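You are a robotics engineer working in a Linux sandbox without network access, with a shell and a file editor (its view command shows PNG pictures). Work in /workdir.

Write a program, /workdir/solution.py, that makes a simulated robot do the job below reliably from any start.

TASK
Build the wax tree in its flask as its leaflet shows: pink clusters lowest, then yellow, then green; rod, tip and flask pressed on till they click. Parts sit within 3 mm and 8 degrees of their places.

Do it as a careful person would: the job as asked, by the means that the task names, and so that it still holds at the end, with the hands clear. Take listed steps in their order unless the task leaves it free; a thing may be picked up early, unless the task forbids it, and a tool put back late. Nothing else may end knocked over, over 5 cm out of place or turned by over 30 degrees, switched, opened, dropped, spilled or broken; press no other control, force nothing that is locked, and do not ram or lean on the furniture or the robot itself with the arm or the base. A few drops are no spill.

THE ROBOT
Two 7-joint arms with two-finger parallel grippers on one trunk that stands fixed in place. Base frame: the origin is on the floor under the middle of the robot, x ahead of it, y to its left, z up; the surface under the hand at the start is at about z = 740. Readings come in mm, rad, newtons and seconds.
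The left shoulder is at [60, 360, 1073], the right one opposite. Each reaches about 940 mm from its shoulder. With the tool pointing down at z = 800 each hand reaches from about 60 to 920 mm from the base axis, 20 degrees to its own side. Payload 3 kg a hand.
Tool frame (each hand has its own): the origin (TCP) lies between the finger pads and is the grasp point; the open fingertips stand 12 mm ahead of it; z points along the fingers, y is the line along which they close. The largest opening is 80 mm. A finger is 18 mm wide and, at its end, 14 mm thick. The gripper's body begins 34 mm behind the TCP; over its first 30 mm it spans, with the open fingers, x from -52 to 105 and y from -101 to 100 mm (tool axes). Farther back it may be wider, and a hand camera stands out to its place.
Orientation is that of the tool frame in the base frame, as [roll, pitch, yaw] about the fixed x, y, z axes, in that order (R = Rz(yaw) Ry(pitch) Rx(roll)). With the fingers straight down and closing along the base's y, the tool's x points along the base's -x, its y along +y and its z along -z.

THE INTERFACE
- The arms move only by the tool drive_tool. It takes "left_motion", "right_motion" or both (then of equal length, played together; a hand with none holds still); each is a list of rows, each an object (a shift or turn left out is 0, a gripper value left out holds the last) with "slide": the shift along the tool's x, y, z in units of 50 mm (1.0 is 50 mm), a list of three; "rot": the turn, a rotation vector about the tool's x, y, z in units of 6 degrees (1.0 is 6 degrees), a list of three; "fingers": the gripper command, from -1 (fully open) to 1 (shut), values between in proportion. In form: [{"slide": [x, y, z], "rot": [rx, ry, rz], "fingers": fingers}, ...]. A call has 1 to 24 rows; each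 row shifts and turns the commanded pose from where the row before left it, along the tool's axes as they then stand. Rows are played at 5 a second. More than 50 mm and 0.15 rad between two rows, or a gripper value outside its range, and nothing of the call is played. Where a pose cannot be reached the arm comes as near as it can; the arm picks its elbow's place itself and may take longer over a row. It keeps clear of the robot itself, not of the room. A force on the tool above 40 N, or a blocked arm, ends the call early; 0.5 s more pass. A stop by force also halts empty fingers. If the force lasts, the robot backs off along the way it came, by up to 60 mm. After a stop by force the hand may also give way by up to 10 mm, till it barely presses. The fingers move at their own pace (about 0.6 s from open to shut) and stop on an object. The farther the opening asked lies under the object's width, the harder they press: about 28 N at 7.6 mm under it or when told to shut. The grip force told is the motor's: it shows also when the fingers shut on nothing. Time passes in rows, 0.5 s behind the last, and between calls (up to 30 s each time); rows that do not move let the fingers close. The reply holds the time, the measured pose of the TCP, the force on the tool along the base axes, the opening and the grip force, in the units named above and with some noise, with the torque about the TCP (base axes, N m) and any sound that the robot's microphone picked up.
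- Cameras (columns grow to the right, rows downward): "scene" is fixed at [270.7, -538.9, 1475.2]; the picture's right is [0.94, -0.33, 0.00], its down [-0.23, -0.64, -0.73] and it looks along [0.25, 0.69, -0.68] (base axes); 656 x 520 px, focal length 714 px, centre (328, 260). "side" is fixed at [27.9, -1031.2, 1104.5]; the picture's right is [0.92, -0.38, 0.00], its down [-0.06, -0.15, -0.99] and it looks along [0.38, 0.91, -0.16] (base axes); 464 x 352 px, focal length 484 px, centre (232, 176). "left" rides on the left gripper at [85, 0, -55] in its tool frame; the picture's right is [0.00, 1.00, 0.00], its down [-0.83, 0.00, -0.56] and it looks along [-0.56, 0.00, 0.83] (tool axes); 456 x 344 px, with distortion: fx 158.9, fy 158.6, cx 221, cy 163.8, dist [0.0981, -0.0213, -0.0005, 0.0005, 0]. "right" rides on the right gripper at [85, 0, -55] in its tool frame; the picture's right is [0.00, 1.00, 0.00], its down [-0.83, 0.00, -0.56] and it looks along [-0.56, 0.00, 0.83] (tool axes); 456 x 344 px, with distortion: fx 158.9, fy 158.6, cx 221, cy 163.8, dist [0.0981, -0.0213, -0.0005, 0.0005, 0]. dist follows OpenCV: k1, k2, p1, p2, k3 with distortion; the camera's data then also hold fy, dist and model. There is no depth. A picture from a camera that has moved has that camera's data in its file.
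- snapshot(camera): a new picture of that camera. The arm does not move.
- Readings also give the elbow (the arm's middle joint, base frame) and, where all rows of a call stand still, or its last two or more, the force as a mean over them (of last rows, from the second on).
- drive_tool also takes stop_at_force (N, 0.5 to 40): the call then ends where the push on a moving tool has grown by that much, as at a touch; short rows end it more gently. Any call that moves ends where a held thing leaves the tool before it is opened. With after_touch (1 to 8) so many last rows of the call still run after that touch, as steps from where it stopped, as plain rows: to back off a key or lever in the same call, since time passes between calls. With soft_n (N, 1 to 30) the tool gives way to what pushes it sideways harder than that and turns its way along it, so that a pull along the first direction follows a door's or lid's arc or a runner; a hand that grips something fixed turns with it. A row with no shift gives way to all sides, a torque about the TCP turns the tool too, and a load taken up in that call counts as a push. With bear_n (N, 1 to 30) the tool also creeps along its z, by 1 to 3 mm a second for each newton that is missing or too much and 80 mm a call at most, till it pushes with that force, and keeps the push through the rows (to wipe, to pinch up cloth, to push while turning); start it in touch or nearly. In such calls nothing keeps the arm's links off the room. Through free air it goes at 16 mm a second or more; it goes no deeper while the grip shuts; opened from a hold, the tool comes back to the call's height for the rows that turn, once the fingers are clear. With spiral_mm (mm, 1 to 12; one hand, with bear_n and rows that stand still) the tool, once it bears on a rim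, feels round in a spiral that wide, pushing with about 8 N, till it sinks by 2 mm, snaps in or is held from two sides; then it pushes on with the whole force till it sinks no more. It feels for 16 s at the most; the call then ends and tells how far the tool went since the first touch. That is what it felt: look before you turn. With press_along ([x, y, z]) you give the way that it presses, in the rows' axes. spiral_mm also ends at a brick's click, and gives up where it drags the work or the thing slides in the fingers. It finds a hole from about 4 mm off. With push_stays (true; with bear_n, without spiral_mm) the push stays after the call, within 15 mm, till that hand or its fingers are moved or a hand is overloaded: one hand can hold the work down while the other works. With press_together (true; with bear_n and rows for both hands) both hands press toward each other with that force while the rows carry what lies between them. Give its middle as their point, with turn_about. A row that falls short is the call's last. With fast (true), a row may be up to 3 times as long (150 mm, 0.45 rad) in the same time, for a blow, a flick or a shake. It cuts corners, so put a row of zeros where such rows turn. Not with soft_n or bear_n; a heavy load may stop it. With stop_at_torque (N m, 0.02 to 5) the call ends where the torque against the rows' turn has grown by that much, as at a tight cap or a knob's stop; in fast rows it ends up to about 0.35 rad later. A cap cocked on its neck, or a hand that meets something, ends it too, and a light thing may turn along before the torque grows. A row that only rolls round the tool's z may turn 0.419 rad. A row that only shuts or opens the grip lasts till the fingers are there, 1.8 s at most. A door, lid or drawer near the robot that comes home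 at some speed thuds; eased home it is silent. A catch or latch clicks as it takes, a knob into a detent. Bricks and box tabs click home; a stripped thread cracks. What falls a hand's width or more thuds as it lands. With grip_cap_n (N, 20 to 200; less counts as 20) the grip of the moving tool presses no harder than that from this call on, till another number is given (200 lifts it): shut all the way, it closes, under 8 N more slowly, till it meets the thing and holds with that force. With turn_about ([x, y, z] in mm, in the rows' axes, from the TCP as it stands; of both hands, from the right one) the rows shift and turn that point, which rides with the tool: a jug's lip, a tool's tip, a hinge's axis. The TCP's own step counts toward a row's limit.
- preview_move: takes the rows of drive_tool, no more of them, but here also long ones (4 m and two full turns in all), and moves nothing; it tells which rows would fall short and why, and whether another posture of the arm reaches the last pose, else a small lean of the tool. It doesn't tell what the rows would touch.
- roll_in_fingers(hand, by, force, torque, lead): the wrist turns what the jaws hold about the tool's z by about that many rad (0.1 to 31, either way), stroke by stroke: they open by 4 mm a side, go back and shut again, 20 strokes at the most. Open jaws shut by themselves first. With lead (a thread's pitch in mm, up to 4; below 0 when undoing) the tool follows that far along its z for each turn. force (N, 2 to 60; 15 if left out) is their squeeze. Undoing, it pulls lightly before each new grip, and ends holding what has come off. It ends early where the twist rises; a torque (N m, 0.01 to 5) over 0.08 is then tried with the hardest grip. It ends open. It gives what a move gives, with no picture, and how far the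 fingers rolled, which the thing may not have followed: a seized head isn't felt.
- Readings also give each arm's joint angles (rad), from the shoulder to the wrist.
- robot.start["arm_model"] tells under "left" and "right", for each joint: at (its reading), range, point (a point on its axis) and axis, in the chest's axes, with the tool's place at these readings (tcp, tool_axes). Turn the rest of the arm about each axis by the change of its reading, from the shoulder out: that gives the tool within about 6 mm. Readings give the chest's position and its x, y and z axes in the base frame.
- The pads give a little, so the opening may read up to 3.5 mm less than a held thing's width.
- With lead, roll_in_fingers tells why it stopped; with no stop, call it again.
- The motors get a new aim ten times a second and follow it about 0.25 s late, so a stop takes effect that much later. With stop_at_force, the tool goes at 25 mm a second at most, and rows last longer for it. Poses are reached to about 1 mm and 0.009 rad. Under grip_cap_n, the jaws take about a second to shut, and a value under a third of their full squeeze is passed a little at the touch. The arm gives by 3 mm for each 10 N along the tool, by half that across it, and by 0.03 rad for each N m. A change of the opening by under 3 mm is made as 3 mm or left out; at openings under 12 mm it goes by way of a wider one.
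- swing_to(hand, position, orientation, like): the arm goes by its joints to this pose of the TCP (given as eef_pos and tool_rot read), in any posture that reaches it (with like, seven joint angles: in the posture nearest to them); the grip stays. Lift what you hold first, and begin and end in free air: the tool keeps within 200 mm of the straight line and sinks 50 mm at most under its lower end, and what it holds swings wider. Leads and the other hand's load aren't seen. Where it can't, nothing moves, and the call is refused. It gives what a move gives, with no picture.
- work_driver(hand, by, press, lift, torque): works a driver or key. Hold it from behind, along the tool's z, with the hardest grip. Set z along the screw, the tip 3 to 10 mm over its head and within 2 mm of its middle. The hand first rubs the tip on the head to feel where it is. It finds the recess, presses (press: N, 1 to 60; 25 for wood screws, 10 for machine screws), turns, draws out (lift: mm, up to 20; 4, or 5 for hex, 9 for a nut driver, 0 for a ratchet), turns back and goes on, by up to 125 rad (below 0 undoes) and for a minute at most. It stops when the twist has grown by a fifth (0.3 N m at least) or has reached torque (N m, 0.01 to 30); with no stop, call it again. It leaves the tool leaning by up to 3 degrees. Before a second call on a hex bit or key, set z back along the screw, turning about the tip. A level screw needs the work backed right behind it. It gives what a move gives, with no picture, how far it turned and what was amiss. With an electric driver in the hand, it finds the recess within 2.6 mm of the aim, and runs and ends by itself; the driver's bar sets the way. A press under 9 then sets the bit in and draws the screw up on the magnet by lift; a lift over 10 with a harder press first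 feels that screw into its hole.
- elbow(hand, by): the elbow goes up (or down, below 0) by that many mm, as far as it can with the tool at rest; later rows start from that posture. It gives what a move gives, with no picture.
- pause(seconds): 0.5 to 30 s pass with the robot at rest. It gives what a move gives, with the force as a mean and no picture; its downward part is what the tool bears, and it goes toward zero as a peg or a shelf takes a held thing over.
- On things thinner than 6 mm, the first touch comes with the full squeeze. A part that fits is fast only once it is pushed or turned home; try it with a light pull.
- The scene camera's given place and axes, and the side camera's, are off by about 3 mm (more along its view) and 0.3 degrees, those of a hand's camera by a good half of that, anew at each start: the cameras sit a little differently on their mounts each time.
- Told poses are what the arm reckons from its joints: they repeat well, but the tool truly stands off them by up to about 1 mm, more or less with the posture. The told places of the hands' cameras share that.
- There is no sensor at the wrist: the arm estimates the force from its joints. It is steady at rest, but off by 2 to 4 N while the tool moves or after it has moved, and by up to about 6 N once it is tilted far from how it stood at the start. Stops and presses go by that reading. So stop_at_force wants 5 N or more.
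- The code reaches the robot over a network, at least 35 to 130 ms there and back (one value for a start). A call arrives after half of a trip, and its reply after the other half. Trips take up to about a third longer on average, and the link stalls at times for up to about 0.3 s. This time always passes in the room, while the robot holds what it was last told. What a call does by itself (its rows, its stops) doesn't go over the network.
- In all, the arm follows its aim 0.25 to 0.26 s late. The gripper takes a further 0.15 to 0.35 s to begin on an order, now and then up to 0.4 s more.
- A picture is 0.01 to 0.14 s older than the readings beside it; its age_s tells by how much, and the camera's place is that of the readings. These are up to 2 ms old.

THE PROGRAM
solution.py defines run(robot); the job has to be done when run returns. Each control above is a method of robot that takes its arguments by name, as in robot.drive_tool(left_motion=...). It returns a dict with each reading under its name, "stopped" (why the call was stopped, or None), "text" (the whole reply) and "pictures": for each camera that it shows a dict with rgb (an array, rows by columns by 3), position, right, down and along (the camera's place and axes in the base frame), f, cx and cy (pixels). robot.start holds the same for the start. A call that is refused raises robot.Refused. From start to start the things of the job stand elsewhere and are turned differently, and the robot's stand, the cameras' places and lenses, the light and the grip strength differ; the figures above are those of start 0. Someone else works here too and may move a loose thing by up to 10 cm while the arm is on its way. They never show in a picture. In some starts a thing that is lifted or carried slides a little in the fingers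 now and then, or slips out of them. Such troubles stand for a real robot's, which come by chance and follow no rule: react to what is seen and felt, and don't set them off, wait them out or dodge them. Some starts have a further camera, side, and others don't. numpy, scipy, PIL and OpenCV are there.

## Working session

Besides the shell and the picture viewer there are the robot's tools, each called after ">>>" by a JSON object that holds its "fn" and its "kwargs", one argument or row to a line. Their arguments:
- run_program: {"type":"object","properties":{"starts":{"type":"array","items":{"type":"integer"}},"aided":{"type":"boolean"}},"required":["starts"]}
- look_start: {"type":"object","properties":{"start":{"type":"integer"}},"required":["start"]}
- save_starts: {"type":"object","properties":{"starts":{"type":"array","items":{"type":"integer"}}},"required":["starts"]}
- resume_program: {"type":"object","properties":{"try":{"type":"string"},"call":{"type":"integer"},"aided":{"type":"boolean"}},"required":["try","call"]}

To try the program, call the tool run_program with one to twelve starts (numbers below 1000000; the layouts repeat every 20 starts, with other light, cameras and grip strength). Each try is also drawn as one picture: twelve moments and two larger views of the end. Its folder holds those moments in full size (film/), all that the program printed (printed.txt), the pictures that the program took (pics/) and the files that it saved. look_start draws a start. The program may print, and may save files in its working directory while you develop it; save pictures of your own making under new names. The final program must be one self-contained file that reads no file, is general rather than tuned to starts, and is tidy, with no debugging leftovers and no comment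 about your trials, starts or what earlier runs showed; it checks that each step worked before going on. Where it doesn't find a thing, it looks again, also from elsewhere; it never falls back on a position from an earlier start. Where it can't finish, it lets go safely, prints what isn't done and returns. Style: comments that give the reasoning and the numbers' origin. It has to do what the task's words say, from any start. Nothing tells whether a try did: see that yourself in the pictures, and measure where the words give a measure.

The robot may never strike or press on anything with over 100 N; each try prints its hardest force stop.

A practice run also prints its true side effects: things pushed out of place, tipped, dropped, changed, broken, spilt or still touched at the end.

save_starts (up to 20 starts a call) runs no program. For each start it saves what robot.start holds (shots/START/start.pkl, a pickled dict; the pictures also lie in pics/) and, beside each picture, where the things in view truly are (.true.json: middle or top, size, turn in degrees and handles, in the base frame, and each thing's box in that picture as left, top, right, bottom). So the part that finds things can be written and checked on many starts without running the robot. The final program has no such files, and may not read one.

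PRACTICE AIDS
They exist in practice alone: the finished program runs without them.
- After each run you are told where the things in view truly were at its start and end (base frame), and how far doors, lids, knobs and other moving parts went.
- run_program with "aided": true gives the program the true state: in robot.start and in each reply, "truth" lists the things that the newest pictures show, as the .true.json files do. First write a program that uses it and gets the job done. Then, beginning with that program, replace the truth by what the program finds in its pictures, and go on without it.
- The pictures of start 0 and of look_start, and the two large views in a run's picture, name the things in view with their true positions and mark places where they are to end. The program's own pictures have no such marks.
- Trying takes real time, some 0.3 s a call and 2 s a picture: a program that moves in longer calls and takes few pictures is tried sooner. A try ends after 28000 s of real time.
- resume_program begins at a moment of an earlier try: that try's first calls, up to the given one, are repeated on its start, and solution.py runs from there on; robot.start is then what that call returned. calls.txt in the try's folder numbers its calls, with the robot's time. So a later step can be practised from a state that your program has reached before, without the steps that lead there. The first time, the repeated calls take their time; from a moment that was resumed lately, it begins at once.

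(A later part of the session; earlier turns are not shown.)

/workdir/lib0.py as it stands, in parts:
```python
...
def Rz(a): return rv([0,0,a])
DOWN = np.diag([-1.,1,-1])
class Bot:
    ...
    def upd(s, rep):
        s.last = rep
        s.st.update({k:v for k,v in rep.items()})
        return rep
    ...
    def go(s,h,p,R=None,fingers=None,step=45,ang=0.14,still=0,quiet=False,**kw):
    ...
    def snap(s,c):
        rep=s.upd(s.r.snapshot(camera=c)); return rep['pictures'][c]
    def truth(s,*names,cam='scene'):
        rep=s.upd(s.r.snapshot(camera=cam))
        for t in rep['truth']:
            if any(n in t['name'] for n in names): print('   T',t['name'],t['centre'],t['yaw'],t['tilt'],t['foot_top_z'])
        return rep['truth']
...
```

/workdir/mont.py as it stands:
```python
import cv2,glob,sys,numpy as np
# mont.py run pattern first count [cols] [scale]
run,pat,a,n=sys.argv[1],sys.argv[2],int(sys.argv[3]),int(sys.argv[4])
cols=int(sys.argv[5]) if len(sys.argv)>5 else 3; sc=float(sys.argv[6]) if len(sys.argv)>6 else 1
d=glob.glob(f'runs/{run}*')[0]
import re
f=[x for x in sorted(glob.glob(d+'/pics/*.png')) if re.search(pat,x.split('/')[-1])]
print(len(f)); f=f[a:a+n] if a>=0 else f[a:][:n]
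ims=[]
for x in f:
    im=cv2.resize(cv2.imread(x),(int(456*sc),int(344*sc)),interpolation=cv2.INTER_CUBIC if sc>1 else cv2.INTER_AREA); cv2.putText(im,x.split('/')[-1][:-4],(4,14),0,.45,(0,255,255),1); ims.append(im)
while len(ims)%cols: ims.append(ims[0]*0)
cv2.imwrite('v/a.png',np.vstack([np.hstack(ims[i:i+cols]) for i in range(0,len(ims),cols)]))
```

View /workdir/v/a.png

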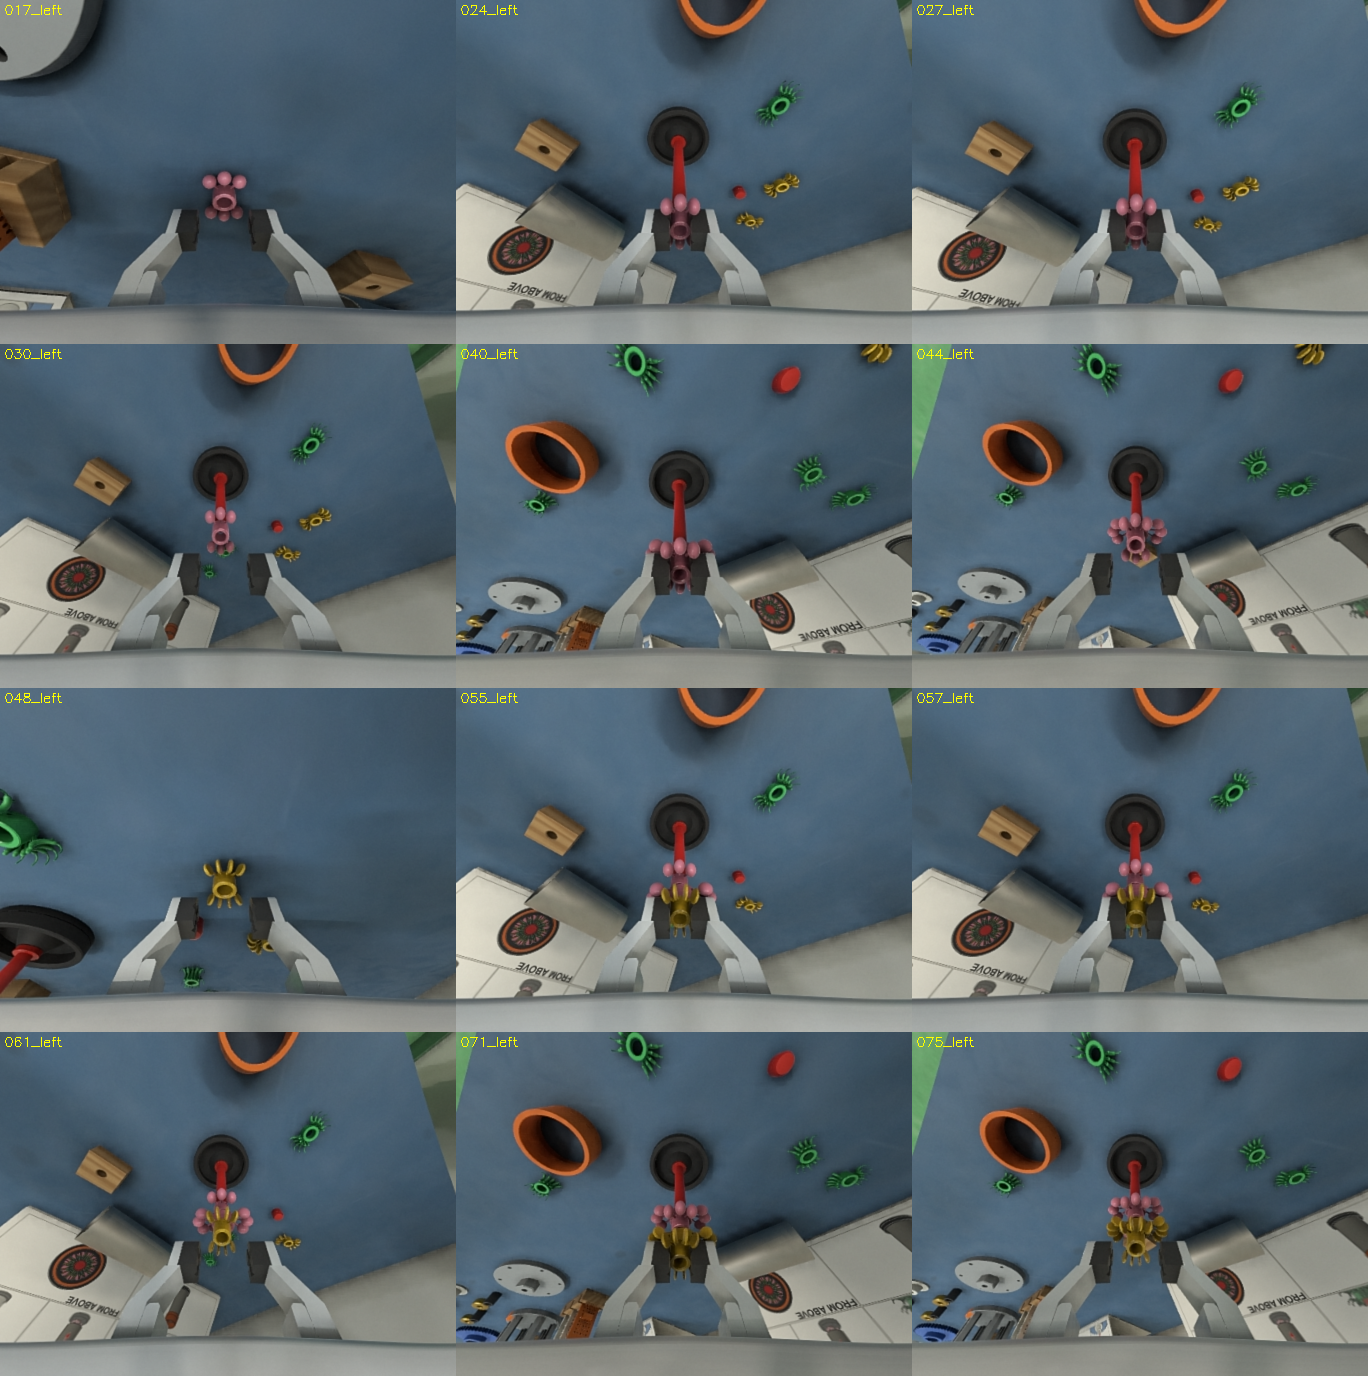

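```bash
cd /workdir
cat lib0.py > solution.py; cat >> solution.py <<'EOF'
def wrap(a,per): return (a+per/2)%per-per/2
def run(robot):
    b=Bot(robot); L='left'
    T=robot.start['truth']
    def get(n): return [t for t in T if t['name']==n]
    def fing(w): return 1-w/40
    def grip(f,**k): b.upd(robot.drive_tool(left_motion=[{'fingers':f}],**k)); print('   grip',round(40*(1-f),1),k,b.st['left_gripper_width'],b.st['left_grip_force'],[l for l in b.last['text'].split('\n') if 'heard' in l],b.st['time'])
    b.go('right',[350,-400,1100],DOWN)
    order=get('bead cluster')+get('disc cluster')+get('earring cluster')
    plans=[[(0,20)],[(24,20),(17,20)],[(0,20)],[(24,20),(16.5,20)],[(24,20),(16,20)],None,[(24,200),(16.5,200)],[(24,200),(17.2,200)]]
    for i,t in enumerate(order):
        if plans[i] is None: continue
        c=np.array(t['centre']); yaw=wrap(np.radians(t['yaw']),np.pi)
        R=Rz(yaw)@DOWN
        print('---',t['name'],c)
        b.go(L,[c[0],c[1],900],R,fingers=fing(32),quiet=True); b.go(L,[c[0],c[1],775],R,quiet=True); 
        b.go(L,[c[0],c[1],753.5],R,step=10)
        for w,cap in plans[i]: grip(fing(w),grip_cap_n=cap)
        b.upd(robot.pause(seconds=1)); print('   later',b.st['left_gripper_width'],b.st['left_grip_force'])
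        b.go(L,[c[0],c[1],800],R); b.snap(L)
        b.go(L,[c[0],c[1],754],R,step=15)
        grip(fing(32))
        b.go(L,[c[0],c[1],790],R,quiet=True); b.snap(L)
        b.go(L,[c[0],c[1],900],R,quiet=True)
EOF
```

```text
(no output)
```

>>> {"fn": "run_program", "kwargs": {
  "starts": [14],
  "aided": true
}}

```text
start 14: the program ran to its end; ended at 113 s after 90 calls; force stops 0; side effects: wax tier3 broken; picture: runs/009_start14/film.png
truly, at the start (base frame, mm): sprue base middle [538.0, 123.0, 748.0], turned -154.0 degrees; bead cluster middle [605.0, -144.0, 746.0], turned 19.0 degrees; bead cluster middle [650.0, 357.0, 746.0], turned 83.0 degrees; disc cluster middle [486.0, 285.0, 746.0], turned 177.0 degrees; disc cluster middle [562.0, 326.0, 746.0], turned 109.0 degrees; earring cluster middle [436.0, 173.0, 746.0], turned 12.0 degrees; earring cluster middle [710.0, 260.0, 746.0], turned 63.0 degrees; earring cluster middle [641.0, 239.0, 746.0], turned -7.0 degrees; earring cluster middle [432.0, -32.0, 746.0], turned 78.0 degrees; flask sleeve middle [427.0, 54.0, 757.0], turned 33.0 degrees; sprue rod middle [655.0, 20.0, 805.0], turned -90.0 degrees; wax tip middle [536.0, 255.0, 747.0], turned 150.0 degrees; casting flask middle [739.0, 110.0, 770.0], turned -99.0 degrees; end plate middle [508.0, -280.0, 753.0], turned -90.0 degrees; hatch panel middle [640.0, -263.0, 786.0], turned 180.0 degrees; barrel panel middle [640.0, -305.0, 786.0], turned 0.0 degrees
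truly, at the end (base frame, mm): sprue base middle [538.0, 123.0, 748.0], turned -154.0 degrees; bead cluster middle [605.0, -144.0, 746.0], turned 19.0 degrees; bead cluster middle [649.0, 357.0, 746.0], turned 83.0 degrees; disc cluster middle [487.0, 285.0, 746.0], turned 177.0 degrees; disc cluster middle [561.0, 325.0, 746.0], turned 109.0 degrees; earring cluster middle [435.0, 173.0, 746.0], turned 12.0 degrees; earring cluster middle [710.0, 260.0, 746.0], turned 63.0 degrees; earring cluster middle [611.0, 283.0, 746.0], turned 3.0 degrees; earring cluster middle [431.0, -31.0, 746.0], turned 77.0 degrees; flask sleeve middle [427.0, 54.0, 757.0], turned 33.0 degrees; sprue rod middle [655.0, 20.0, 805.0], turned -90.0 degrees; wax tip middle [536.0, 255.0, 747.0], turned 150.0 degrees; casting flask middle [739.0, 110.0, 770.0], turned -99.0 degrees; end plate middle [508.0, -280.0, 753.0], turned -90.0 degrees; hatch panel middle [640.0, -263.0, 786.0], turned 180.0 degrees; bearing bush middle [408.0, -425.0, 748.0], turned -90.0 degrees
1.1] w 17.4 t 32.9 []
   grip 32.0 {} 32.2 0.1 [] 34.1
--- disc cluster [486. 285. 746.]
left go [486.  285.  753.5] err [-0.9  0.4 -0.6] [ 0.03 -0.06 -0.13] F [-0.7, 1.6, -2.1] w 32.2 t 41.5 []
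   grip 0.0 {'grip_cap_n': 20} 12.8 16.5 ['heard: crack'] 43.1
   later 11.9 16.9
left go [486. 285. 800.] err [-0.9  0.2 -0.3] [ 0.03 -0.   -0.13] F [1.3, 0.7, -1.6] w 11.9 t 45.7 []
left go [486. 285. 754.] err [-0.2  0.4 -0.5] [ 0.03 -0.06 -0.13] F [-1.2, -0.7, -1.2] w 11.9 t 47.3 []
   grip 32.0 {} 31.9 0.1 [] 48.5
--- disc cluster [562. 326. 746.]
left go [562.  326.  753.5] err [-0.4 -0.2 -0.5] [-0.03  0.09  0.09] F [-1.9, 0.4, -2.4] w 31.9 t 55.5 []
   grip 24.0 {'grip_cap_n': 20} 23.8 0.1 [] 56.7
   grip 16.5 {'grip_cap_n': 20} 17.7 0.0 [] 57.9
   later 17.7 0.1
left go [562. 326. 800.] err [-0.5  0.  -1.1] [ 0.01 -0.03  0.09] F [-1.0, 1.0, -0.5] w 17.7 t 60.7 []
left go [562. 326. 754.] err [-0.5 -0.1 -0.7] [ 0.01 -0.03  0.03] F [-1.6, 0.5, -1.3] w 17.7 t 62.2 []
   grip 32.0 {} 31.9 0.1 [] 63.5
--- earring cluster [436. 173. 746.]
left go [436.  173.  753.5] err [-0.8  0.  -0.5] [0.09 0.02 0.01] F [0.3, 0.2, -1.6] w 31.9 t 71.0 []
   grip 24.0 {'grip_cap_n': 20} 22.9 0.0 [] 72.9
   grip 16.0 {'grip_cap_n': 20} 16.5 1.5 [] 74.1
   later 16.5 1.3
left go [436. 173. 800.] err [-0.1  0.  -1.6] [0.09 0.02 0.01] F [1.4, 0.9, 0.4] w 16.5 t 77.5 []
left go [436. 173. 754.] err [ 0.1 -0.6 -0.7] [0.09 0.02 0.01] F [-1.0, 1.1, -0.8] w 16.5 t 79.0 []
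   grip 32.0 {} 32.5 0.0 [] 80.2
--- earring cluster [641. 239. 746.]
left go [641.  239.  753.5] err [-0.2  0.3 -0.6] [ 0.03 -0.    0.03] F [-6.4, 1.5, 13.2] w 32.5 t 87.1 []
   grip 24.0 {'grip_cap_n': 200} 24.4 0.1 [] 88.3
   grip 16.5 {'grip_cap_n': 200} 16.2 0.1 [] 89.5
   later 16.2 0.1
left go [641. 239. 800.] err [-0.3  0.5 -1.2] [ 0.03 -0.    0.03] F [1.9, -1.0, -2.1] w 16.2 t 92.2 []
left go [641. 239. 754.] err [-1.  -0.3 -1.1] [ 0.03 -0.   -0.08] F [-1.2, 1.7, 0.4] w 16.2 t 93.7 []
   grip 32.0 {} 32.2 0.1 [] 94.9
--- earring cluster [432. -32. 746.]
left go [432.  -32.  753.5] err [-0.5  0.  -0.6] [-0.11  0.06  0.13] F [0.0, 0.6, -0.9] w 32.2 t 102.9 []
   grip 24.0 {'grip_cap_n': 200} 24.4 0.1 [] 104.1
   grip 17.2 {'grip_cap_n': 200} 17.4 0.3 [] 105.6
   later 17.4 0.5
left go [432. -32. 800.] err [-0.7  0.6 -1.7] [-0.13 -0.07  0.13] F [-0.8, 1.9, -2.3] w 17.4 t 108.3 []
left go [432. -32. 754.] err [-0.9 -0.3 -1. ] [-0.02 -0.09  0.13] F [-0.1, 0.3, 1.3] w 17.4 t 109.8 []
   grip 32.0 {} 32.2 0.0 [] 111.0
```

```bash
cd /workdir; cat runs/009*/printed.txt | cut -c1-160 | grep -v "754\. \|753.5"
```

```text
right go [ 350. -400. 1100.] err [ 0.2  0.5 -0.1] [ 0.32 -0.11  0.09] F [-0.6, 1.5, -1.1] w 80.0 t 2.4 []
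--- bead cluster [ 605. -144.  746.]
   grip 0.0 {'grip_cap_n': 20} 15.4 16.9 [] 11.1
   later 15.4 16.6
left go [ 605. -144.  800.] err [-0.2 -0.1 -0.1] [-0.09 -0.03  0.11] F [-0.4, 0.1, -0.8] w 15.4 t 13.7 []
left go [ 605. -144.  754.] err [ 0.1 -0.2  0.2] [-0.16 -0.18 -0.  ] F [-2.0, 0.0, -0.3] w 15.4 t 15.3 []
   grip 32.0 {} 32.2 0.1 [] 16.7
--- bead cluster [650. 357. 746.]
   grip 24.0 {'grip_cap_n': 20} 23.2 0.0 [] 27.7
   grip 17.0 {'grip_cap_n': 20} 17.4 0.0 [] 28.7
   later 17.4 0.0
left go [650. 357. 800.] err [-0.7 -0.2 -0.3] [-0.   -0.03 -0.  ] F [0.0, 0.4, -0.8] w 17.4 t 31.3 []
left go [650. 357. 754.] err [-0.4 -0.1 -0.2] [-0.   -0.03 -0.  ] F [-1.0, -0.1, -1.1] w 17.4 t 32.9 []
   grip 32.0 {} 32.2 0.1 [] 34.1
--- disc cluster [486. 285. 746.]
   grip 0.0 {'grip_cap_n': 20} 12.8 16.5 ['heard: crack'] 43.1
   later 11.9 16.9
left go [486. 285. 800.] err [-0.9  0.2 -0.3] [ 0.03 -0.   -0.13] F [1.3, 0.7, -1.6] w 11.9 t 45.7 []
left go [486. 285. 754.] err [-0.2  0.4 -0.5] [ 0.03 -0.06 -0.13] F [-1.2, -0.7, -1.2] w 11.9 t 47.3 []
   grip 32.0 {} 31.9 0.1 [] 48.5
--- disc cluster [562. 326. 746.]
   grip 24.0 {'grip_cap_n': 20} 23.8 0.1 [] 56.7
   grip 16.5 {'grip_cap_n': 20} 17.7 0.0 [] 57.9
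   later 17.7 0.1
left go [562. 326. 800.] err [-0.5  0.  -1.1] [ 0.01 -0.03  0.09] F [-1.0, 1.0, -0.5] w 17.7 t 60.7 []
left go [562. 326. 754.] err [-0.5 -0.1 -0.7] [ 0.01 -0.03  0.03] F [-1.6, 0.5, -1.3] w 17.7 t 62.2 []
   grip 32.0 {} 31.9 0.1 [] 63.5
--- earring cluster [436. 173. 746.]
   grip 24.0 {'grip_cap_n': 20} 22.9 0.0 [] 72.9
   grip 16.0 {'grip_cap_n': 20} 16.5 1.5 [] 74.1
   later 16.5 1.3
left go [436. 173. 800.] err [-0.1  0.  -1.6] [0.09 0.02 0.01] F [1.4, 0.9, 0.4] w 16.5 t 77.5 []
left go [436. 173. 754.] err [ 0.1 -0.6 -0.7] [0.09 0.02 0.01] F [-1.0, 1.1, -0.8] w 16.5 t 79.0 []
   grip 32.0 {} 32.5 0.0 [] 80.2
--- earring cluster [641. 239. 746.]
   grip 24.0 {'grip_cap_n': 200} 24.4 0.1 [] 88.3
   grip 16.5 {'grip_cap_n': 200} 16.2 0.1 [] 89.5
   later 16.2 0.1
left go [641. 239. 800.] err [-0.3  0.5 -1.2] [ 0.03 -0.    0.03] F [1.9, -1.0, -2.1] w 16.2 t 92.2 []
left go [641. 239. 754.] err [-1.  -0.3 -1.1] [ 0.03 -0.   -0.08] F [-1.2, 1.7, 0.4] w 16.2 t 93.7 []
   grip 32.0 {} 32.2 0.1 [] 94.9
--- earring cluster [432. -32. 746.]
   grip 24.0 {'grip_cap_n': 200} 24.4 0.1 [] 104.1
   grip 17.2 {'grip_cap_n': 200} 17.4 0.3 [] 105.6
   later 17.4 0.5
left go [432. -32. 800.] err [-0.7  0.6 -1.7] [-0.13 -0.07  0.13] F [-0.8, 1.9, -2.3] w 17.4 t 108.3 []
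left go [432. -32. 754.] err [-0.9 -0.3 -1. ] [-0.02 -0.09  0.13] F [-0.1, 0.3, 1.3] w 17.4 t 109.8 []
   grip 32.0 {} 32.2 0.0 [] 111.0
```

```bash
cd /workdir; cat lib0.py > solution.py; cat >> solution.py <<'EOF'
def wrap(a,per): return (a+per/2)%per-per/2
def run(robot):
    b=Bot(robot); L='left'
    T=robot.start['truth']
    def get(n): return [t for t in T if t['name']==n]
    def fing(w): return 1-w/40
    def grip(w,**k):
        b.upd(robot.drive_tool(left_motion=[{'fingers':fing(w)},{},{}],**k)); return (w,b.st['left_gripper_width'],b.st['left_grip_force'],*[l for l in b.last['text'].split('\n') if 'heard' in l])
    b.go('right',[350,-400,1100],DOWN)
    print('air',[ (grip(22),grip(16))[1][1] for i in range(10)])
    order=get('bead cluster')+get('disc cluster')+get('earring cluster')
    for i in (0,2,3,4,7):
        t=order[i]
        c=np.array(t['centre']); yaw=wrap(np.radians(t['yaw']),np.pi)
        R=Rz(yaw)@DOWN
        print('---',t['name'],c)
        b.go(L,[c[0],c[1],900],R,fingers=fing(32),quiet=True); b.go(L,[c[0],c[1],775],R,quiet=True); 
        b.go(L,[c[0],c[1],754],R,step=10)
        for w in np.arange(17,11,-.5):
            grip(22); r=grip(float(w)); print('  ',r)
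            if len(r)>3: break
        grip(32)
        b.go(L,[c[0],c[1],900],R,quiet=True)
EOF
python3 mont.py 009 left 1 14 5 0.7
```

```text
15
```

>>> {"fn": "run_program", "kwargs": {
  "starts": [14],
  "aided": true
}}

```text
start 14: the program ran to its end; ended at 220 s after 134 calls; force stops 0; side effects: wax tier3 broken; wax tier4 broken; wax tier5 broken; wax tier8 broken; picture: runs/010_start14/film.png
truly, at the start (base frame, mm): sprue base middle [538.0, 123.0, 748.0], turned -154.0 degrees; bead cluster middle [605.0, -144.0, 746.0], turned 19.0 degrees; bead cluster middle [650.0, 357.0, 746.0], turned 83.0 degrees; disc cluster middle [486.0, 285.0, 746.0], turned 177.0 degrees; disc cluster middle [562.0, 326.0, 746.0], turned 109.0 degrees; earring cluster middle [436.0, 173.0, 746.0], turned 12.0 degrees; earring cluster middle [710.0, 260.0, 746.0], turned 63.0 degrees; earring cluster middle [641.0, 239.0, 746.0], turned -7.0 degrees; earring cluster middle [432.0, -32.0, 746.0], turned 78.0 degrees; flask sleeve middle [427.0, 54.0, 757.0], turned 33.0 degrees; sprue rod middle [655.0, 20.0, 805.0], turned -90.0 degrees; wax tip middle [536.0, 255.0, 747.0], turned 150.0 degrees; casting flask middle [739.0, 110.0, 770.0], turned -99.0 degrees; end plate middle [508.0, -280.0, 753.0], turned -90.0 degrees; hatch panel middle [640.0, -263.0, 786.0], turned 180.0 degrees; barrel panel middle [640.0, -305.0, 786.0], turned 0.0 degrees
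truly, at the end (base frame, mm): sprue base middle [538.0, 123.0, 748.0], turned -154.0 degrees; bead cluster middle [605.0, -144.0, 746.0], turned 19.0 degrees; bead cluster middle [650.0, 357.0, 746.0], turned 83.0 degrees; disc cluster middle [486.0, 285.0, 746.0], turned 177.0 degrees; disc cluster middle [562.0, 326.0, 746.0], turned 109.0 degrees; earring cluster middle [424.0, -30.0, 903.0], turned 78.0 degrees; earring cluster middle [710.0, 260.0, 746.0], turned 63.0 degrees; earring cluster middle [641.0, 239.0, 746.0], turned -7.0 degrees; earring cluster middle [432.0, -31.0, 746.0], turned 78.0 degrees; flask sleeve middle [427.0, 54.0, 757.0], turned 33.0 degrees; sprue rod middle [655.0, 20.0, 805.0], turned -90.0 degrees; wax tip middle [536.0, 255.0, 747.0], turned 150.0 degrees; casting flask middle [739.0, 110.0, 770.0], turned -99.0 degrees; end plate middle [508.0, -280.0, 753.0], turned -90.0 degrees; hatch panel middle [640.0, -263.0, 786.0], turned 180.0 degrees; bearing bush middle [408.0, -425.0, 748.0], turned -90.0 degrees
right go [ 350. -400. 1100.] err [ 0.2  0.5 -0.1] [ 0.32 -0.11  0.09] F [-0.6, 1.5, -1.1] w 80.0 t 2.4 []
air [15.9, 15.9, 15.9, 15.9, 15.9, 15.9, 15.9, 15.9, 15.9, 15.9]
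--- bead cluster [ 605. -144.  746.]
left go [ 605. -144.  754.] err [ 0.1 -0.1  0.4] [-0.05 -0.14  0.11] F [0.1, -0.4, -1.1] w 31.9 t 38.8 []
   (17.0, 17.1, 0.0)
   (16.5, 16.5, 1.2)
   (16.0, 16.5, 0.3)
   (15.5, 16.2, 3.0)
   (15.0, 16.2, 4.1)
   (14.5, 16.2, 5.2)
   (14.0, 16.2, 6.5)
   (13.5, 15.9, 8.8)
   (13.0, 15.9, 12.3)
   (12.5, 15.9, 12.3)
   (12.0, 15.7, 14.9)
   (11.5, 15.7, 15.0)
--- disc cluster [486. 285. 746.]
left go [486. 285. 754.] err [-0.2 -0.2 -0.2] [ 0.09 -0.12  0.22] F [-0.4, -1.3, -2.6] w 31.6 t 90.2 []
   (17.0, 16.8, 0.1)
   (16.5, 16.8, 0.0)
   (16.0, 16.5, 2.0)
   (15.5, 16.2, 2.8)
   (15.0, 13.6, 31.3, 'heard: crack')
--- disc cluster [562. 326. 746.]
left go [562. 326. 754.] err [ 0.3  1.1 -0.5] [ 0.14 -0.05  0.09] F [1.1, -0.5, -1.5] w 31.6 t 114.8 []
   (17.0, 17.4, 0.1)
   (16.5, 16.5, 0.1)
   (16.0, 16.5, 2.5)
   (15.5, 16.2, 3.6)
   (15.0, 14.8, 0.9, 'heard: crack')
--- earring cluster [436. 173. 746.]
left go [436. 173. 754.] err [ 0.6 -0.2 -0.9] [ 0.15 -0.26  0.18] F [0.6, 1.0, -0.9] w 31.9 t 138.1 []
   (17.0, 17.1, 0.9)
   (16.5, 16.8, 2.2)
   (16.0, 16.5, 2.5)
   (15.5, 16.5, 3.0)
   (15.0, 15.7, 1.8)
   (14.5, 15.9, 3.7)
   (14.0, 15.7, 5.7)
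   (13.5, 15.7, 5.9)
   (13.0, 15.4, 8.5)
   (12.5, 15.1, 9.5, 'heard: crack')
--- earring cluster [432. -32. 746.]
left go [432. -32. 754.] err [ 2.   0.2 -1.2] [ 0.09 -0.11  0.13] F [-2.9, 0.2, 0.7] w 32.2 t 177.0 []
   (17.0, 17.1, 0.5)
   (16.5, 16.8, 1.1)
   (16.0, 16.5, 2.0)
   (15.5, 16.5, 2.9)
   (15.0, 15.7, 4.2)
   (14.5, 15.7, 3.5)
   (14.0, 15.7, 5.9)
   (13.5, 15.7, 6.5)
   (13.0, 15.4, 9.0)
   (12.5, 15.4, 9.0)
   (12.0, 15.4, 12.1)
   (11.5, 15.1, 14.7, 'heard: crack')
```

View /workdir/v/a.png

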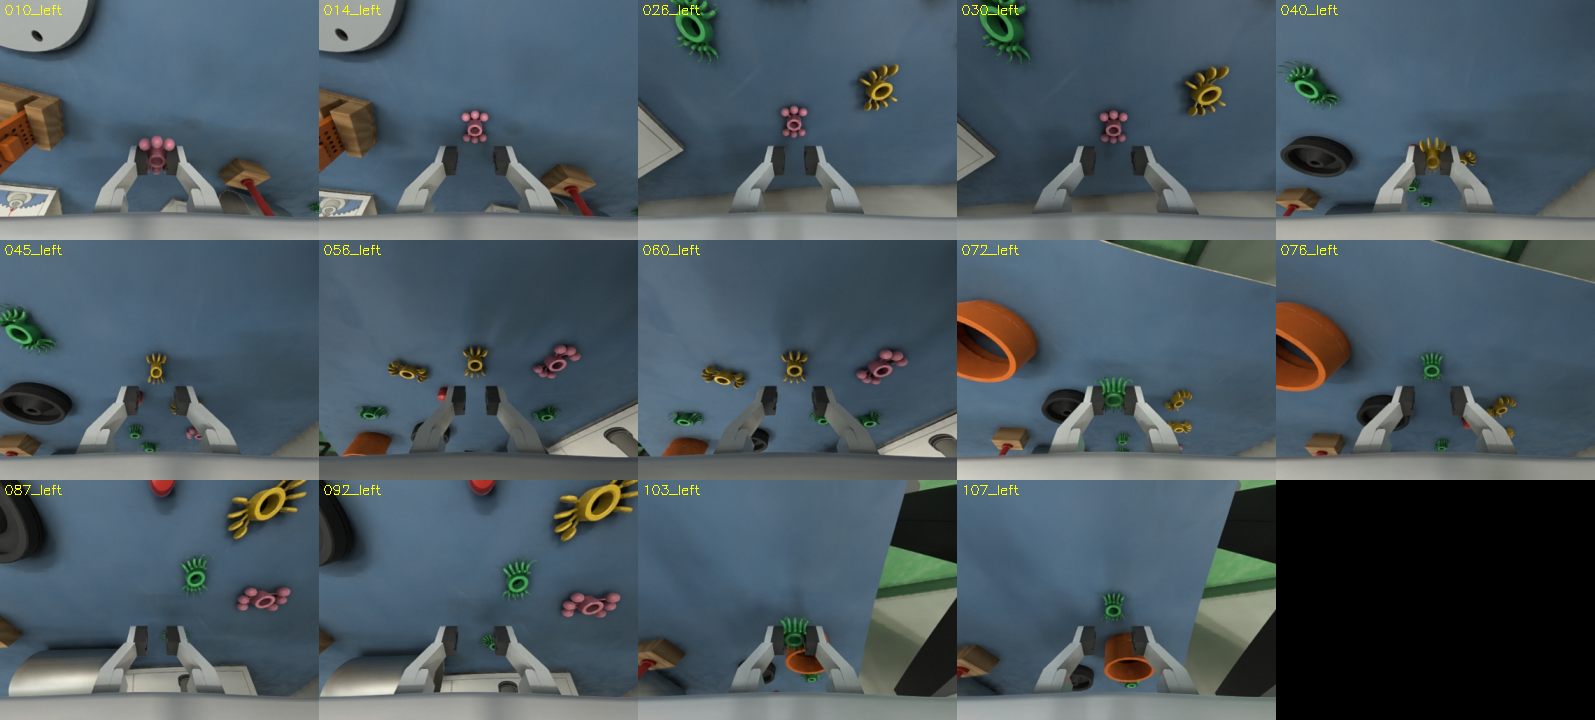

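```bash
cd /workdir
cat lib0.py > solution.py; cat >> solution.py <<'EOF'
def wrap(a,per): return (a+per/2)%per-per/2
def run(robot):
    b=Bot(robot); L='left'
    T=robot.start['truth']
    def get(n): return [t for t in T if t['name']==n]
    def fing(w): return 1-w/40
    def grip(w,**k):
        b.upd(robot.drive_tool(left_motion=[{'fingers':fing(w)}],**k)); return (w,b.st['left_gripper_width'],b.st['left_grip_force'],*[l for l in b.last['text'].split('\n') if 'heard' in l])
    b.go('right',[350,-400,1100],DOWN,quiet=True)
    order=get('bead cluster')+get('disc cluster')+get('earring cluster')
    for i,z,dx,dyaw in ((2,757.5,0,0),(3,754,2.5,0),(4,757.5,0,0),(7,754,2.5,0),(6,757.5,2.5,0),(1,757.5,2.5,0)):
        t=order[i]
        c=np.array(t['centre']); yaw=wrap(np.radians(t['yaw']),np.pi)
        R=Rz(yaw)@DOWN
        b.go(L,[c[0],c[1],900],R,fingers=fing(32),quiet=True); b.go(L,[c[0],c[1],800],R,quiet=True); 
        t=min([u for u in b.truth(cam='left') if u['name']==t['name']],key=lambda u:np.linalg.norm(np.array(u['centre'])-c))
        c=np.array(t['centre']); yaw=wrap(np.radians(t['yaw']+dyaw),np.pi); R=Rz(yaw)@DOWN
        c=c+dx*R[:,0]
        print('---',t['name'],z,dx)
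        b.go(L,[c[0],c[1],775],R,quiet=True)
        b.go(L,[c[0],c[1],z],R,step=10,quiet=True)
        out=[]
        for w in np.arange(18,10,-.5):
            grip(23); r=grip(float(w)); out.append(r)
            if w==16: b.snap(L)
            if len(r)>3: break
        print(' '.join('%s:%s/%s'%r[:3]+('CRACK' if len(r)>3 else '') for r in out))
        grip(32)
        b.go(L,[c[0],c[1],900],R,quiet=True)
EOF
```

```text
(no output)
```

>>> {"fn": "run_program", "kwargs": {
  "starts": [14,34,54],
  "aided": true
}}

```text
start 14: the program ran to its end; ended at 247 s after 209 calls; force stops 0; side effects: wax tier3 broken; wax tier4 broken; wax tier5 broken; wax tier7 broken; wax tier8 broken; picture: runs/011_start14/film.png
truly, at the start (base frame, mm): sprue base middle [538.0, 123.0, 748.0], turned -154.0 degrees; bead cluster middle [605.0, -144.0, 746.0], turned 19.0 degrees; bead cluster middle [650.0, 357.0, 746.0], turned 83.0 degrees; disc cluster middle [486.0, 285.0, 746.0], turned 177.0 degrees; disc cluster middle [562.0, 326.0, 746.0], turned 109.0 degrees; earring cluster middle [436.0, 173.0, 746.0], turned 12.0 degrees; earring cluster middle [710.0, 260.0, 746.0], turned 63.0 degrees; earring cluster middle [641.0, 239.0, 746.0], turned -7.0 degrees; earring cluster middle [432.0, -32.0, 746.0], turned 78.0 degrees; flask sleeve middle [427.0, 54.0, 757.0], turned 33.0 degrees; sprue rod middle [655.0, 20.0, 805.0], turned -90.0 degrees; wax tip middle [536.0, 255.0, 747.0], turned 150.0 degrees; casting flask middle [739.0, 110.0, 770.0], turned -99.0 degrees; end plate middle [508.0, -280.0, 753.0], turned -90.0 degrees; hatch panel middle [640.0, -263.0, 786.0], turned 180.0 degrees; barrel panel middle [640.0, -305.0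, 786.0], turned 0.0 degrees
truly, at the end (base frame, mm): sprue base middle [538.0, 123.0, 748.0], turned -154.0 degrees; bead cluster middle [605.0, -144.0, 746.0], turned 19.0 degrees; bead cluster middle [649.0, 357.0, 746.0], turned 83.0 degrees; disc cluster middle [486.0, 285.0, 746.0], turned 177.0 degrees; disc cluster middle [561.0, 326.0, 746.0], turned 108.0 degrees; earring cluster middle [435.0, 173.0, 746.0], turned 12.0 degrees; earring cluster middle [710.0, 260.0, 746.0], turned 63.0 degrees; earring cluster middle [636.0, 231.0, 746.0], turned -6.0 degrees; earring cluster middle [439.0, -35.0, 746.0], turned 82.0 degrees; flask sleeve middle [427.0, 54.0, 757.0], turned 33.0 degrees; sprue rod middle [655.0, 20.0, 805.0], turned -90.0 degrees; wax tip middle [536.0, 255.0, 747.0], turned 150.0 degrees; casting flask middle [739.0, 110.0, 770.0], turned -99.0 degrees; wax tree leaflet middle [898.0, 174.0, 873.0], turned -91.0 degrees; bearing bush middle [408.0, -425.0, 748.0], turned -90.0 degrees; shaft spacer middle [475.0, -398.0, 751.0], turned -90.0 degrees
--- disc cluster 757.5 0
18.0:18.0/0.0 17.5:18.0/0.1 17.0:17.1/0.1 16.5:16.5/1.2 16.0:16.5/0.2 15.5:16.2/2.6 15.0:15.4/11.2CRACK
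--- disc cluster 754 2.5
18.0:18.0/0.1 17.5:18.0/0.0 17.0:16.8/0.0 16.5:16.8/0.1 16.0:16.5/1.5 15.5:16.2/3.0 15.0:16.2/3.0 14.5:16.2/5.8 14.0:15.9/6.7 13.5:15.4/7.7 13.0:15.1/5.8 12.5:14.8/7.6CRACK
--- earring cluster 757.5 0
18.0:17.7/0.0 17.5:17.7/0.0 17.0:17.1/0.1 16.5:16.2/6.1 16.0:16.5/1.7 15.5:16.2/2.5 15.0:16.5/3.3 14.5:16.2/5.7 14.0:15.9/6.2 13.5:15.7/8.0 13.0:15.4/8.3 12.5:15.1/8.8 12.0:14.8/11.6CRACK
--- earring cluster 754 2.5
18.0:17.7/0.1 17.5:17.7/0.1 17.0:17.1/1.9 16.5:16.8/2.6 16.0:16.5/1.6 15.5:16.5/3.7 15.0:16.2/11.7 14.5:15.4/12.3 14.0:15.1/3.0 13.5:15.1/6.0 13.0:15.1/6.9 12.5:14.8/8.7 12.0:14.8/8.7 11.5:14.5/11.7 11.0:13.9/9.9 10.5:13.9/12.3
--- earring cluster 757.5 2.5
18.0:17.7/0.0 17.5:17.7/0.1 17.0:16.8/0.7 16.5:15.9/5.8 16.0:16.5/1.6 15.5:16.2/2.9 15.0:16.2/3.3 14.5:15.9/6.1 14.0:15.9/6.7 13.5:15.9/8.9 13.0:15.4/7.6 12.5:14.8/8.1 12.0:14.5/8.1 11.5:14.2/8.7 11.0:13.9/11.2 10.5:13.3/9.3
--- bead cluster 757.5 2.5
18.0:18.3/0.1 17.5:17.4/0.0 17.0:17.4/0.1 16.5:16.5/0.3 16.0:16.5/0.1 15.5:16.2/2.5 15.0:16.2/3.0 14.5:16.2/5.7 14.0:15.9/5.9 13.5:15.9/8.7 13.0:15.9/9.4 12.5:15.9/12.2 12.0:15.7/12.4 11.5:15.7/15.0 11.0:15.4/18.0 10.5:15.4/19.8

start 34: the program ran to its end; ended at 176 s after 153 calls; force stops 0; side effects: wax tier2 broken; wax tier3 broken; wax tier4 broken; wax tier5 broken; wax tier7 broken; wax tier8 broken; picture: runs/011_start34/film.png
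truly, at the start (base frame, mm): sprue base middle [538.0, 123.0, 748.0], turned -154.0 degrees; bead cluster middle [605.0, -144.0, 746.0], turned 19.0 degrees; bead cluster middle [650.0, 357.0, 746.0], turned 83.0 degrees; disc cluster middle [486.0, 285.0, 746.0], turned 177.0 degrees; disc cluster middle [563.0, 326.0, 746.0], turned 109.0 degrees; earring cluster middle [436.0, 173.0, 746.0], turned 12.0 degrees; earring cluster middle [710.0, 260.0, 746.0], turned 63.0 degrees; earring cluster middle [641.0, 239.0, 746.0], turned -7.0 degrees; earring cluster middle [432.0, -32.0, 746.0], turned 78.0 degrees; flask sleeve middle [427.0, 54.0, 757.0], turned 33.0 degrees; sprue rod middle [655.0, 20.0, 805.0], turned -90.0 degrees; wax tip middle [536.0, 255.0, 747.0], turned 150.0 degrees; casting flask middle [739.0, 110.0, 770.0], turned -99.0 degrees; end plate middle [508.0, -280.0, 753.0], turned -90.0 degrees; hatch panel middle [640.0, -263.0, 786.0], turned 180.0 degrees; barrel panel middle [640.0, -305.0, 786.0], turned 0.0 degrees
truly, at the end (base frame, mm): sprue base middle [538.0, 123.0, 748.0], turned -154.0 degrees; bead cluster middle [605.0, -144.0, 746.0], turned 19.0 degrees; bead cluster middle [651.0, 356.0, 746.0], turned 83.0 degrees; disc cluster middle [486.0, 284.0, 746.0], turned 177.0 degrees; disc cluster middle [563.0, 326.0, 746.0], turned 109.0 degrees; earring cluster middle [455.0, -2.0, 746.0], turned -54.0 degrees; earring cluster middle [710.0, 260.0, 746.0], turned 63.0 degrees; earring cluster middle [639.0, 239.0, 746.0], turned -5.0 degrees; earring cluster middle [434.0, -36.0, 746.0], turned 79.0 degrees; flask sleeve middle [427.0, 54.0, 757.0], turned 33.0 degrees; sprue rod middle [655.0, 20.0, 805.0], turned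 -90.0 degrees; wax tip middle [536.0, 255.0, 747.0], turned 150.0 degrees; casting flask middle [739.0, 110.0, 770.0], turned -99.0 degrees; wax tree leaflet middle [898.0, 174.0, 873.0], turned -91.0 degrees; bearing bush middle [408.0, -425.0, 748.0], turned -90.0 degrees; shaft spacer middle [475.0, -398.0, 751.0], turned -90.0 degrees
--- disc cluster 757.5 0
18.0:18.2/0.1 17.5:17.2/0.0 17.0:17.2/0.0 16.5:16.5/1.5 16.0:16.5/0.1 15.5:16.2/2.9 15.0:11.6/29.1CRACK
--- disc cluster 754 2.5
18.0:18.5/0.0 17.5:17.5/0.1 17.0:17.5/0.1 16.5:16.5/0.1 16.0:16.5/0.0 15.5:16.2/3.1 15.0:11.6/30.8CRACK
--- earring cluster 757.5 0
18.0:17.8/0.0 17.5:17.8/0.0 17.0:16.8/1.2 16.5:15.5/7.3 16.0:16.2/1.8 15.5:15.8/3.6 15.0:15.8/4.0 14.5:15.2/8.3CRACK
--- earring cluster 754 2.5
18.0:18.2/0.0 17.5:17.2/0.4 17.0:17.2/1.2 16.5:16.5/1.0 16.0:16.5/3.8 15.5:16.5/4.3 15.0:15.5/15.2 14.5:14.9/1.2 14.0:11.6/33.7 13.5:13.9/0.1 13.0:12.5/0.1 12.5:12.5/0.1 12.0:12.2/2.7 11.5:12.2/4.4 11.0:11.9/17.5 10.5:11.9/17.3
--- earring cluster 757.5 2.5
18.0:17.8/0.1 17.5:17.8/0.1 17.0:17.2/1.1 16.5:16.5/2.4 16.0:16.2/4.1 15.5:16.2/4.8 15.0:11.2/44.9CRACK
--- bead cluster 757.5 2.5
18.0:18.2/0.0 17.5:17.2/0.1 17.0:17.2/0.0 16.5:16.5/0.6 16.0:16.5/0.0 15.5:16.2/3.2 15.0:13.9/43.9CRACK

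start 54: the program ran to its end; ended at 210 s after 191 calls; force stops 1, the hardest at 40 N; side effects: wax tier2 broken; wax tier3 broken; wax tier4 broken; wax tier5 broken; wax tier7 broken; picture: runs/011_start54/film.png
truly, at the start (base frame, mm): sprue base middle [538.0, 123.0, 748.0], turned -154.0 degrees; bead cluster middle [605.0, -144.0, 746.0], turned 19.0 degrees; bead cluster middle [650.0, 357.0, 746.0], turned 83.0 degrees; disc cluster middle [486.0, 285.0, 746.0], turned 177.0 degrees; disc cluster middle [563.0, 326.0, 746.0], turned 109.0 degrees; earring cluster middle [436.0, 173.0, 746.0], turned 12.0 degrees; earring cluster middle [710.0, 260.0, 746.0], turned 63.0 degrees; earring cluster middle [641.0, 239.0, 746.0], turned -7.0 degrees; earring cluster middle [432.0, -32.0, 746.0], turned 78.0 degrees; flask sleeve middle [427.0, 54.0, 757.0], turned 33.0 degrees; sprue rod middle [655.0, 20.0, 805.0], turned -90.0 degrees; wax tip middle [536.0, 255.0, 747.0], turned 150.0 degrees; casting flask middle [739.0, 110.0, 770.0], turned -99.0 degrees; hatch panel middle [640.0, -263.0, 786.0], turned 180.0 degrees; end plate middle [508.0, -280.0, 753.0], turned -90.0 degrees; barrel panel middle [640.0, -305.0, 786.0], turned 0.0 degrees
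truly, at the end (base frame, mm): sprue base middle [538.0, 123.0, 748.0], turned -154.0 degrees; bead cluster middle [605.0, -144.0, 746.0], turned 19.0 degrees; bead cluster middle [651.0, 353.0, 746.0], turned 78.0 degrees; disc cluster middle [486.0, 286.0, 746.0], turned 176.0 degrees; disc cluster middle [562.0, 327.0, 746.0], turned 109.0 degrees; earring cluster middle [410.0, -32.0, 746.0], turned 92.0 degrees; earring cluster middle [710.0, 260.0, 746.0], turned 63.0 degrees; earring cluster middle [639.0, 239.0, 746.0], turned -7.0 degrees; earring cluster middle [439.0, -38.0, 746.0], turned 118.0 degrees; flask sleeve middle [427.0, 54.0, 757.0], turned 33.0 degrees; sprue rod middle [655.0, 20.0, 805.0], turned -90.0 degrees; wax tip middle [536.0, 255.0, 747.0], turned 150.0 degrees; casting flask middle [739.0, 110.0, 770.0], turned -99.0 degrees; wax tree leaflet middle [898.0, 174.0, 873.0], turned -91.0 degrees; bearing bush middle [408.0, -425.0, 748.0], turned -90.0 degrees; shaft spacer middle [475.0, -398.0, 751.0], turned -90.0 degrees
--- disc cluster 757.5 0
18.0:17.7/0.1 17.5:17.7/0.1 17.0:16.6/0.1 16.5:16.6/0.0 16.0:16.1/1.7 15.5:16.1/2.2 15.0:15.4/9.4 14.5:15.0/0.1 14.0:13.8/0.1 13.5:13.8/0.1 13.0:13.1/0.2 12.5:12.7/2.0 12.0:12.7/2.5 11.5:11.5/26.0 11.0:11.7/8.8 10.5:11.7/9.7
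--- disc cluster 754 2.5
18.0:17.7/0.2 17.5:17.7/0.1 17.0:16.8/0.1 16.5:16.8/0.0 16.0:16.3/1.6 15.5:16.3/2.1 15.0:15.0/8.8CRACK
--- earring cluster 757.5 0
18.0:18.2/0.1 17.5:17.2/0.2 17.0:17.2/0.0 16.5:16.8/1.1 16.0:16.6/2.1 15.5:16.3/2.9 15.0:15.6/3.8 14.5:15.4/10.3 14.0:15.2/6.8 13.5:15.2/5.3 13.0:15.0/8.6CRACK
--- earring cluster 754 2.5
18.0:19.6/3.3 17.5:17.2/0.3 17.0:17.2/0.0 16.5:16.3/0.1 16.0:16.3/0.1 15.5:15.4/0.6 15.0:15.4/0.2 14.5:14.3/0.2 14.0:14.3/0.1 13.5:13.3/0.2 13.0:13.3/0.1 12.5:12.4/0.1 12.0:12.4/0.1 11.5:11.5/0.2 11.0:11.5/0.1 10.5:10.3/0.2
--- earring cluster 757.5 2.5
18.0:18.4/0.1 17.5:17.5/0.1 17.0:17.5/0.1 16.5:16.3/0.0 16.0:16.6/0.3 15.5:16.1/1.7 15.0:11.5/26.1CRACK
--- bead cluster 757.5 2.5
18.0:17.9/0.1 17.5:17.9/0.0 17.0:17.0/0.0 16.5:16.6/1.6 16.0:16.3/2.0 15.5:16.3/2.5 15.0:16.1/5.4 14.5:16.1/5.2 14.0:16.1/6.8 13.5:15.9/9.6 13.0:15.9/9.6 12.5:15.6/12.2 12.0:15.4/12.6 11.5:14.7/15.6CRACK
```

```bash
cd /workdir
cat lib0.py > solution.py; cat >> solution.py <<'EOF'
def wrap(a,per): return (a+per/2)%per-per/2
def run(robot):
    b=Bot(robot); L='left'
    T=robot.start['truth']
    def get(n): return [t for t in T if t['name']==n]
    def fing(w): return 1-w/40
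    def grip(w,**k):
        b.upd(robot.drive_tool(left_motion=[{'fingers':fing(w)}],**k))
    sg=[1]
    def trace(w,n=9):
        t0=b.st['time']; sg[0]*=-1
        b.upd(robot.drive_tool(left_motion=[{'fingers':fing(w),'slide':[0,0,0.002*sg[0]]}])); out=[]
        for k in range(n):
            out.append('%.1f:%s/%s%s'%(b.st['time']-t0,b.st['left_gripper_width'],b.st['left_grip_force'],'CRACK' if 'crack' in b.last['text'] else ''))
            if k<n-3: b.upd(robot.snapshot(camera='left')); b.upd(b.last)
            else: b.upd(robot.pause(seconds=.5))
        print('  ',w,' '.join(out))
    b.go('right',[350,-400,1100],DOWN,quiet=True)
    print(robot.snapshot(camera='left').keys())
    order=get('bead cluster')+get('disc cluster')+get('earring cluster')+get('wax tip')
    for i,z,ws in ((8,757,(17,16,15.5,15,14)),(0,756,(16,15.5,15,14.5,13)),(2,756,(16,15.5,15)),(4,756,(16.5,16,15.5,15))):
        t=order[i]
        c=np.array(t['centre']); yaw=wrap(np.radians(t['yaw']),np.pi) if i<8 else -1.57
        R=Rz(yaw)@DOWN
        b.go(L,[c[0],c[1],900],R,fingers=fing(50),quiet=True)
        print('---',t['name'],z)
        b.go(L,[c[0],c[1],775],R,quiet=True)
        b.go(L,[c[0],c[1],z],R,step=10,quiet=True)
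        for w in ws:
            trace(w); grip(55)
        b.go(L,[c[0],c[1],900],R,quiet=True)
EOF
```

```text
(no output)
```

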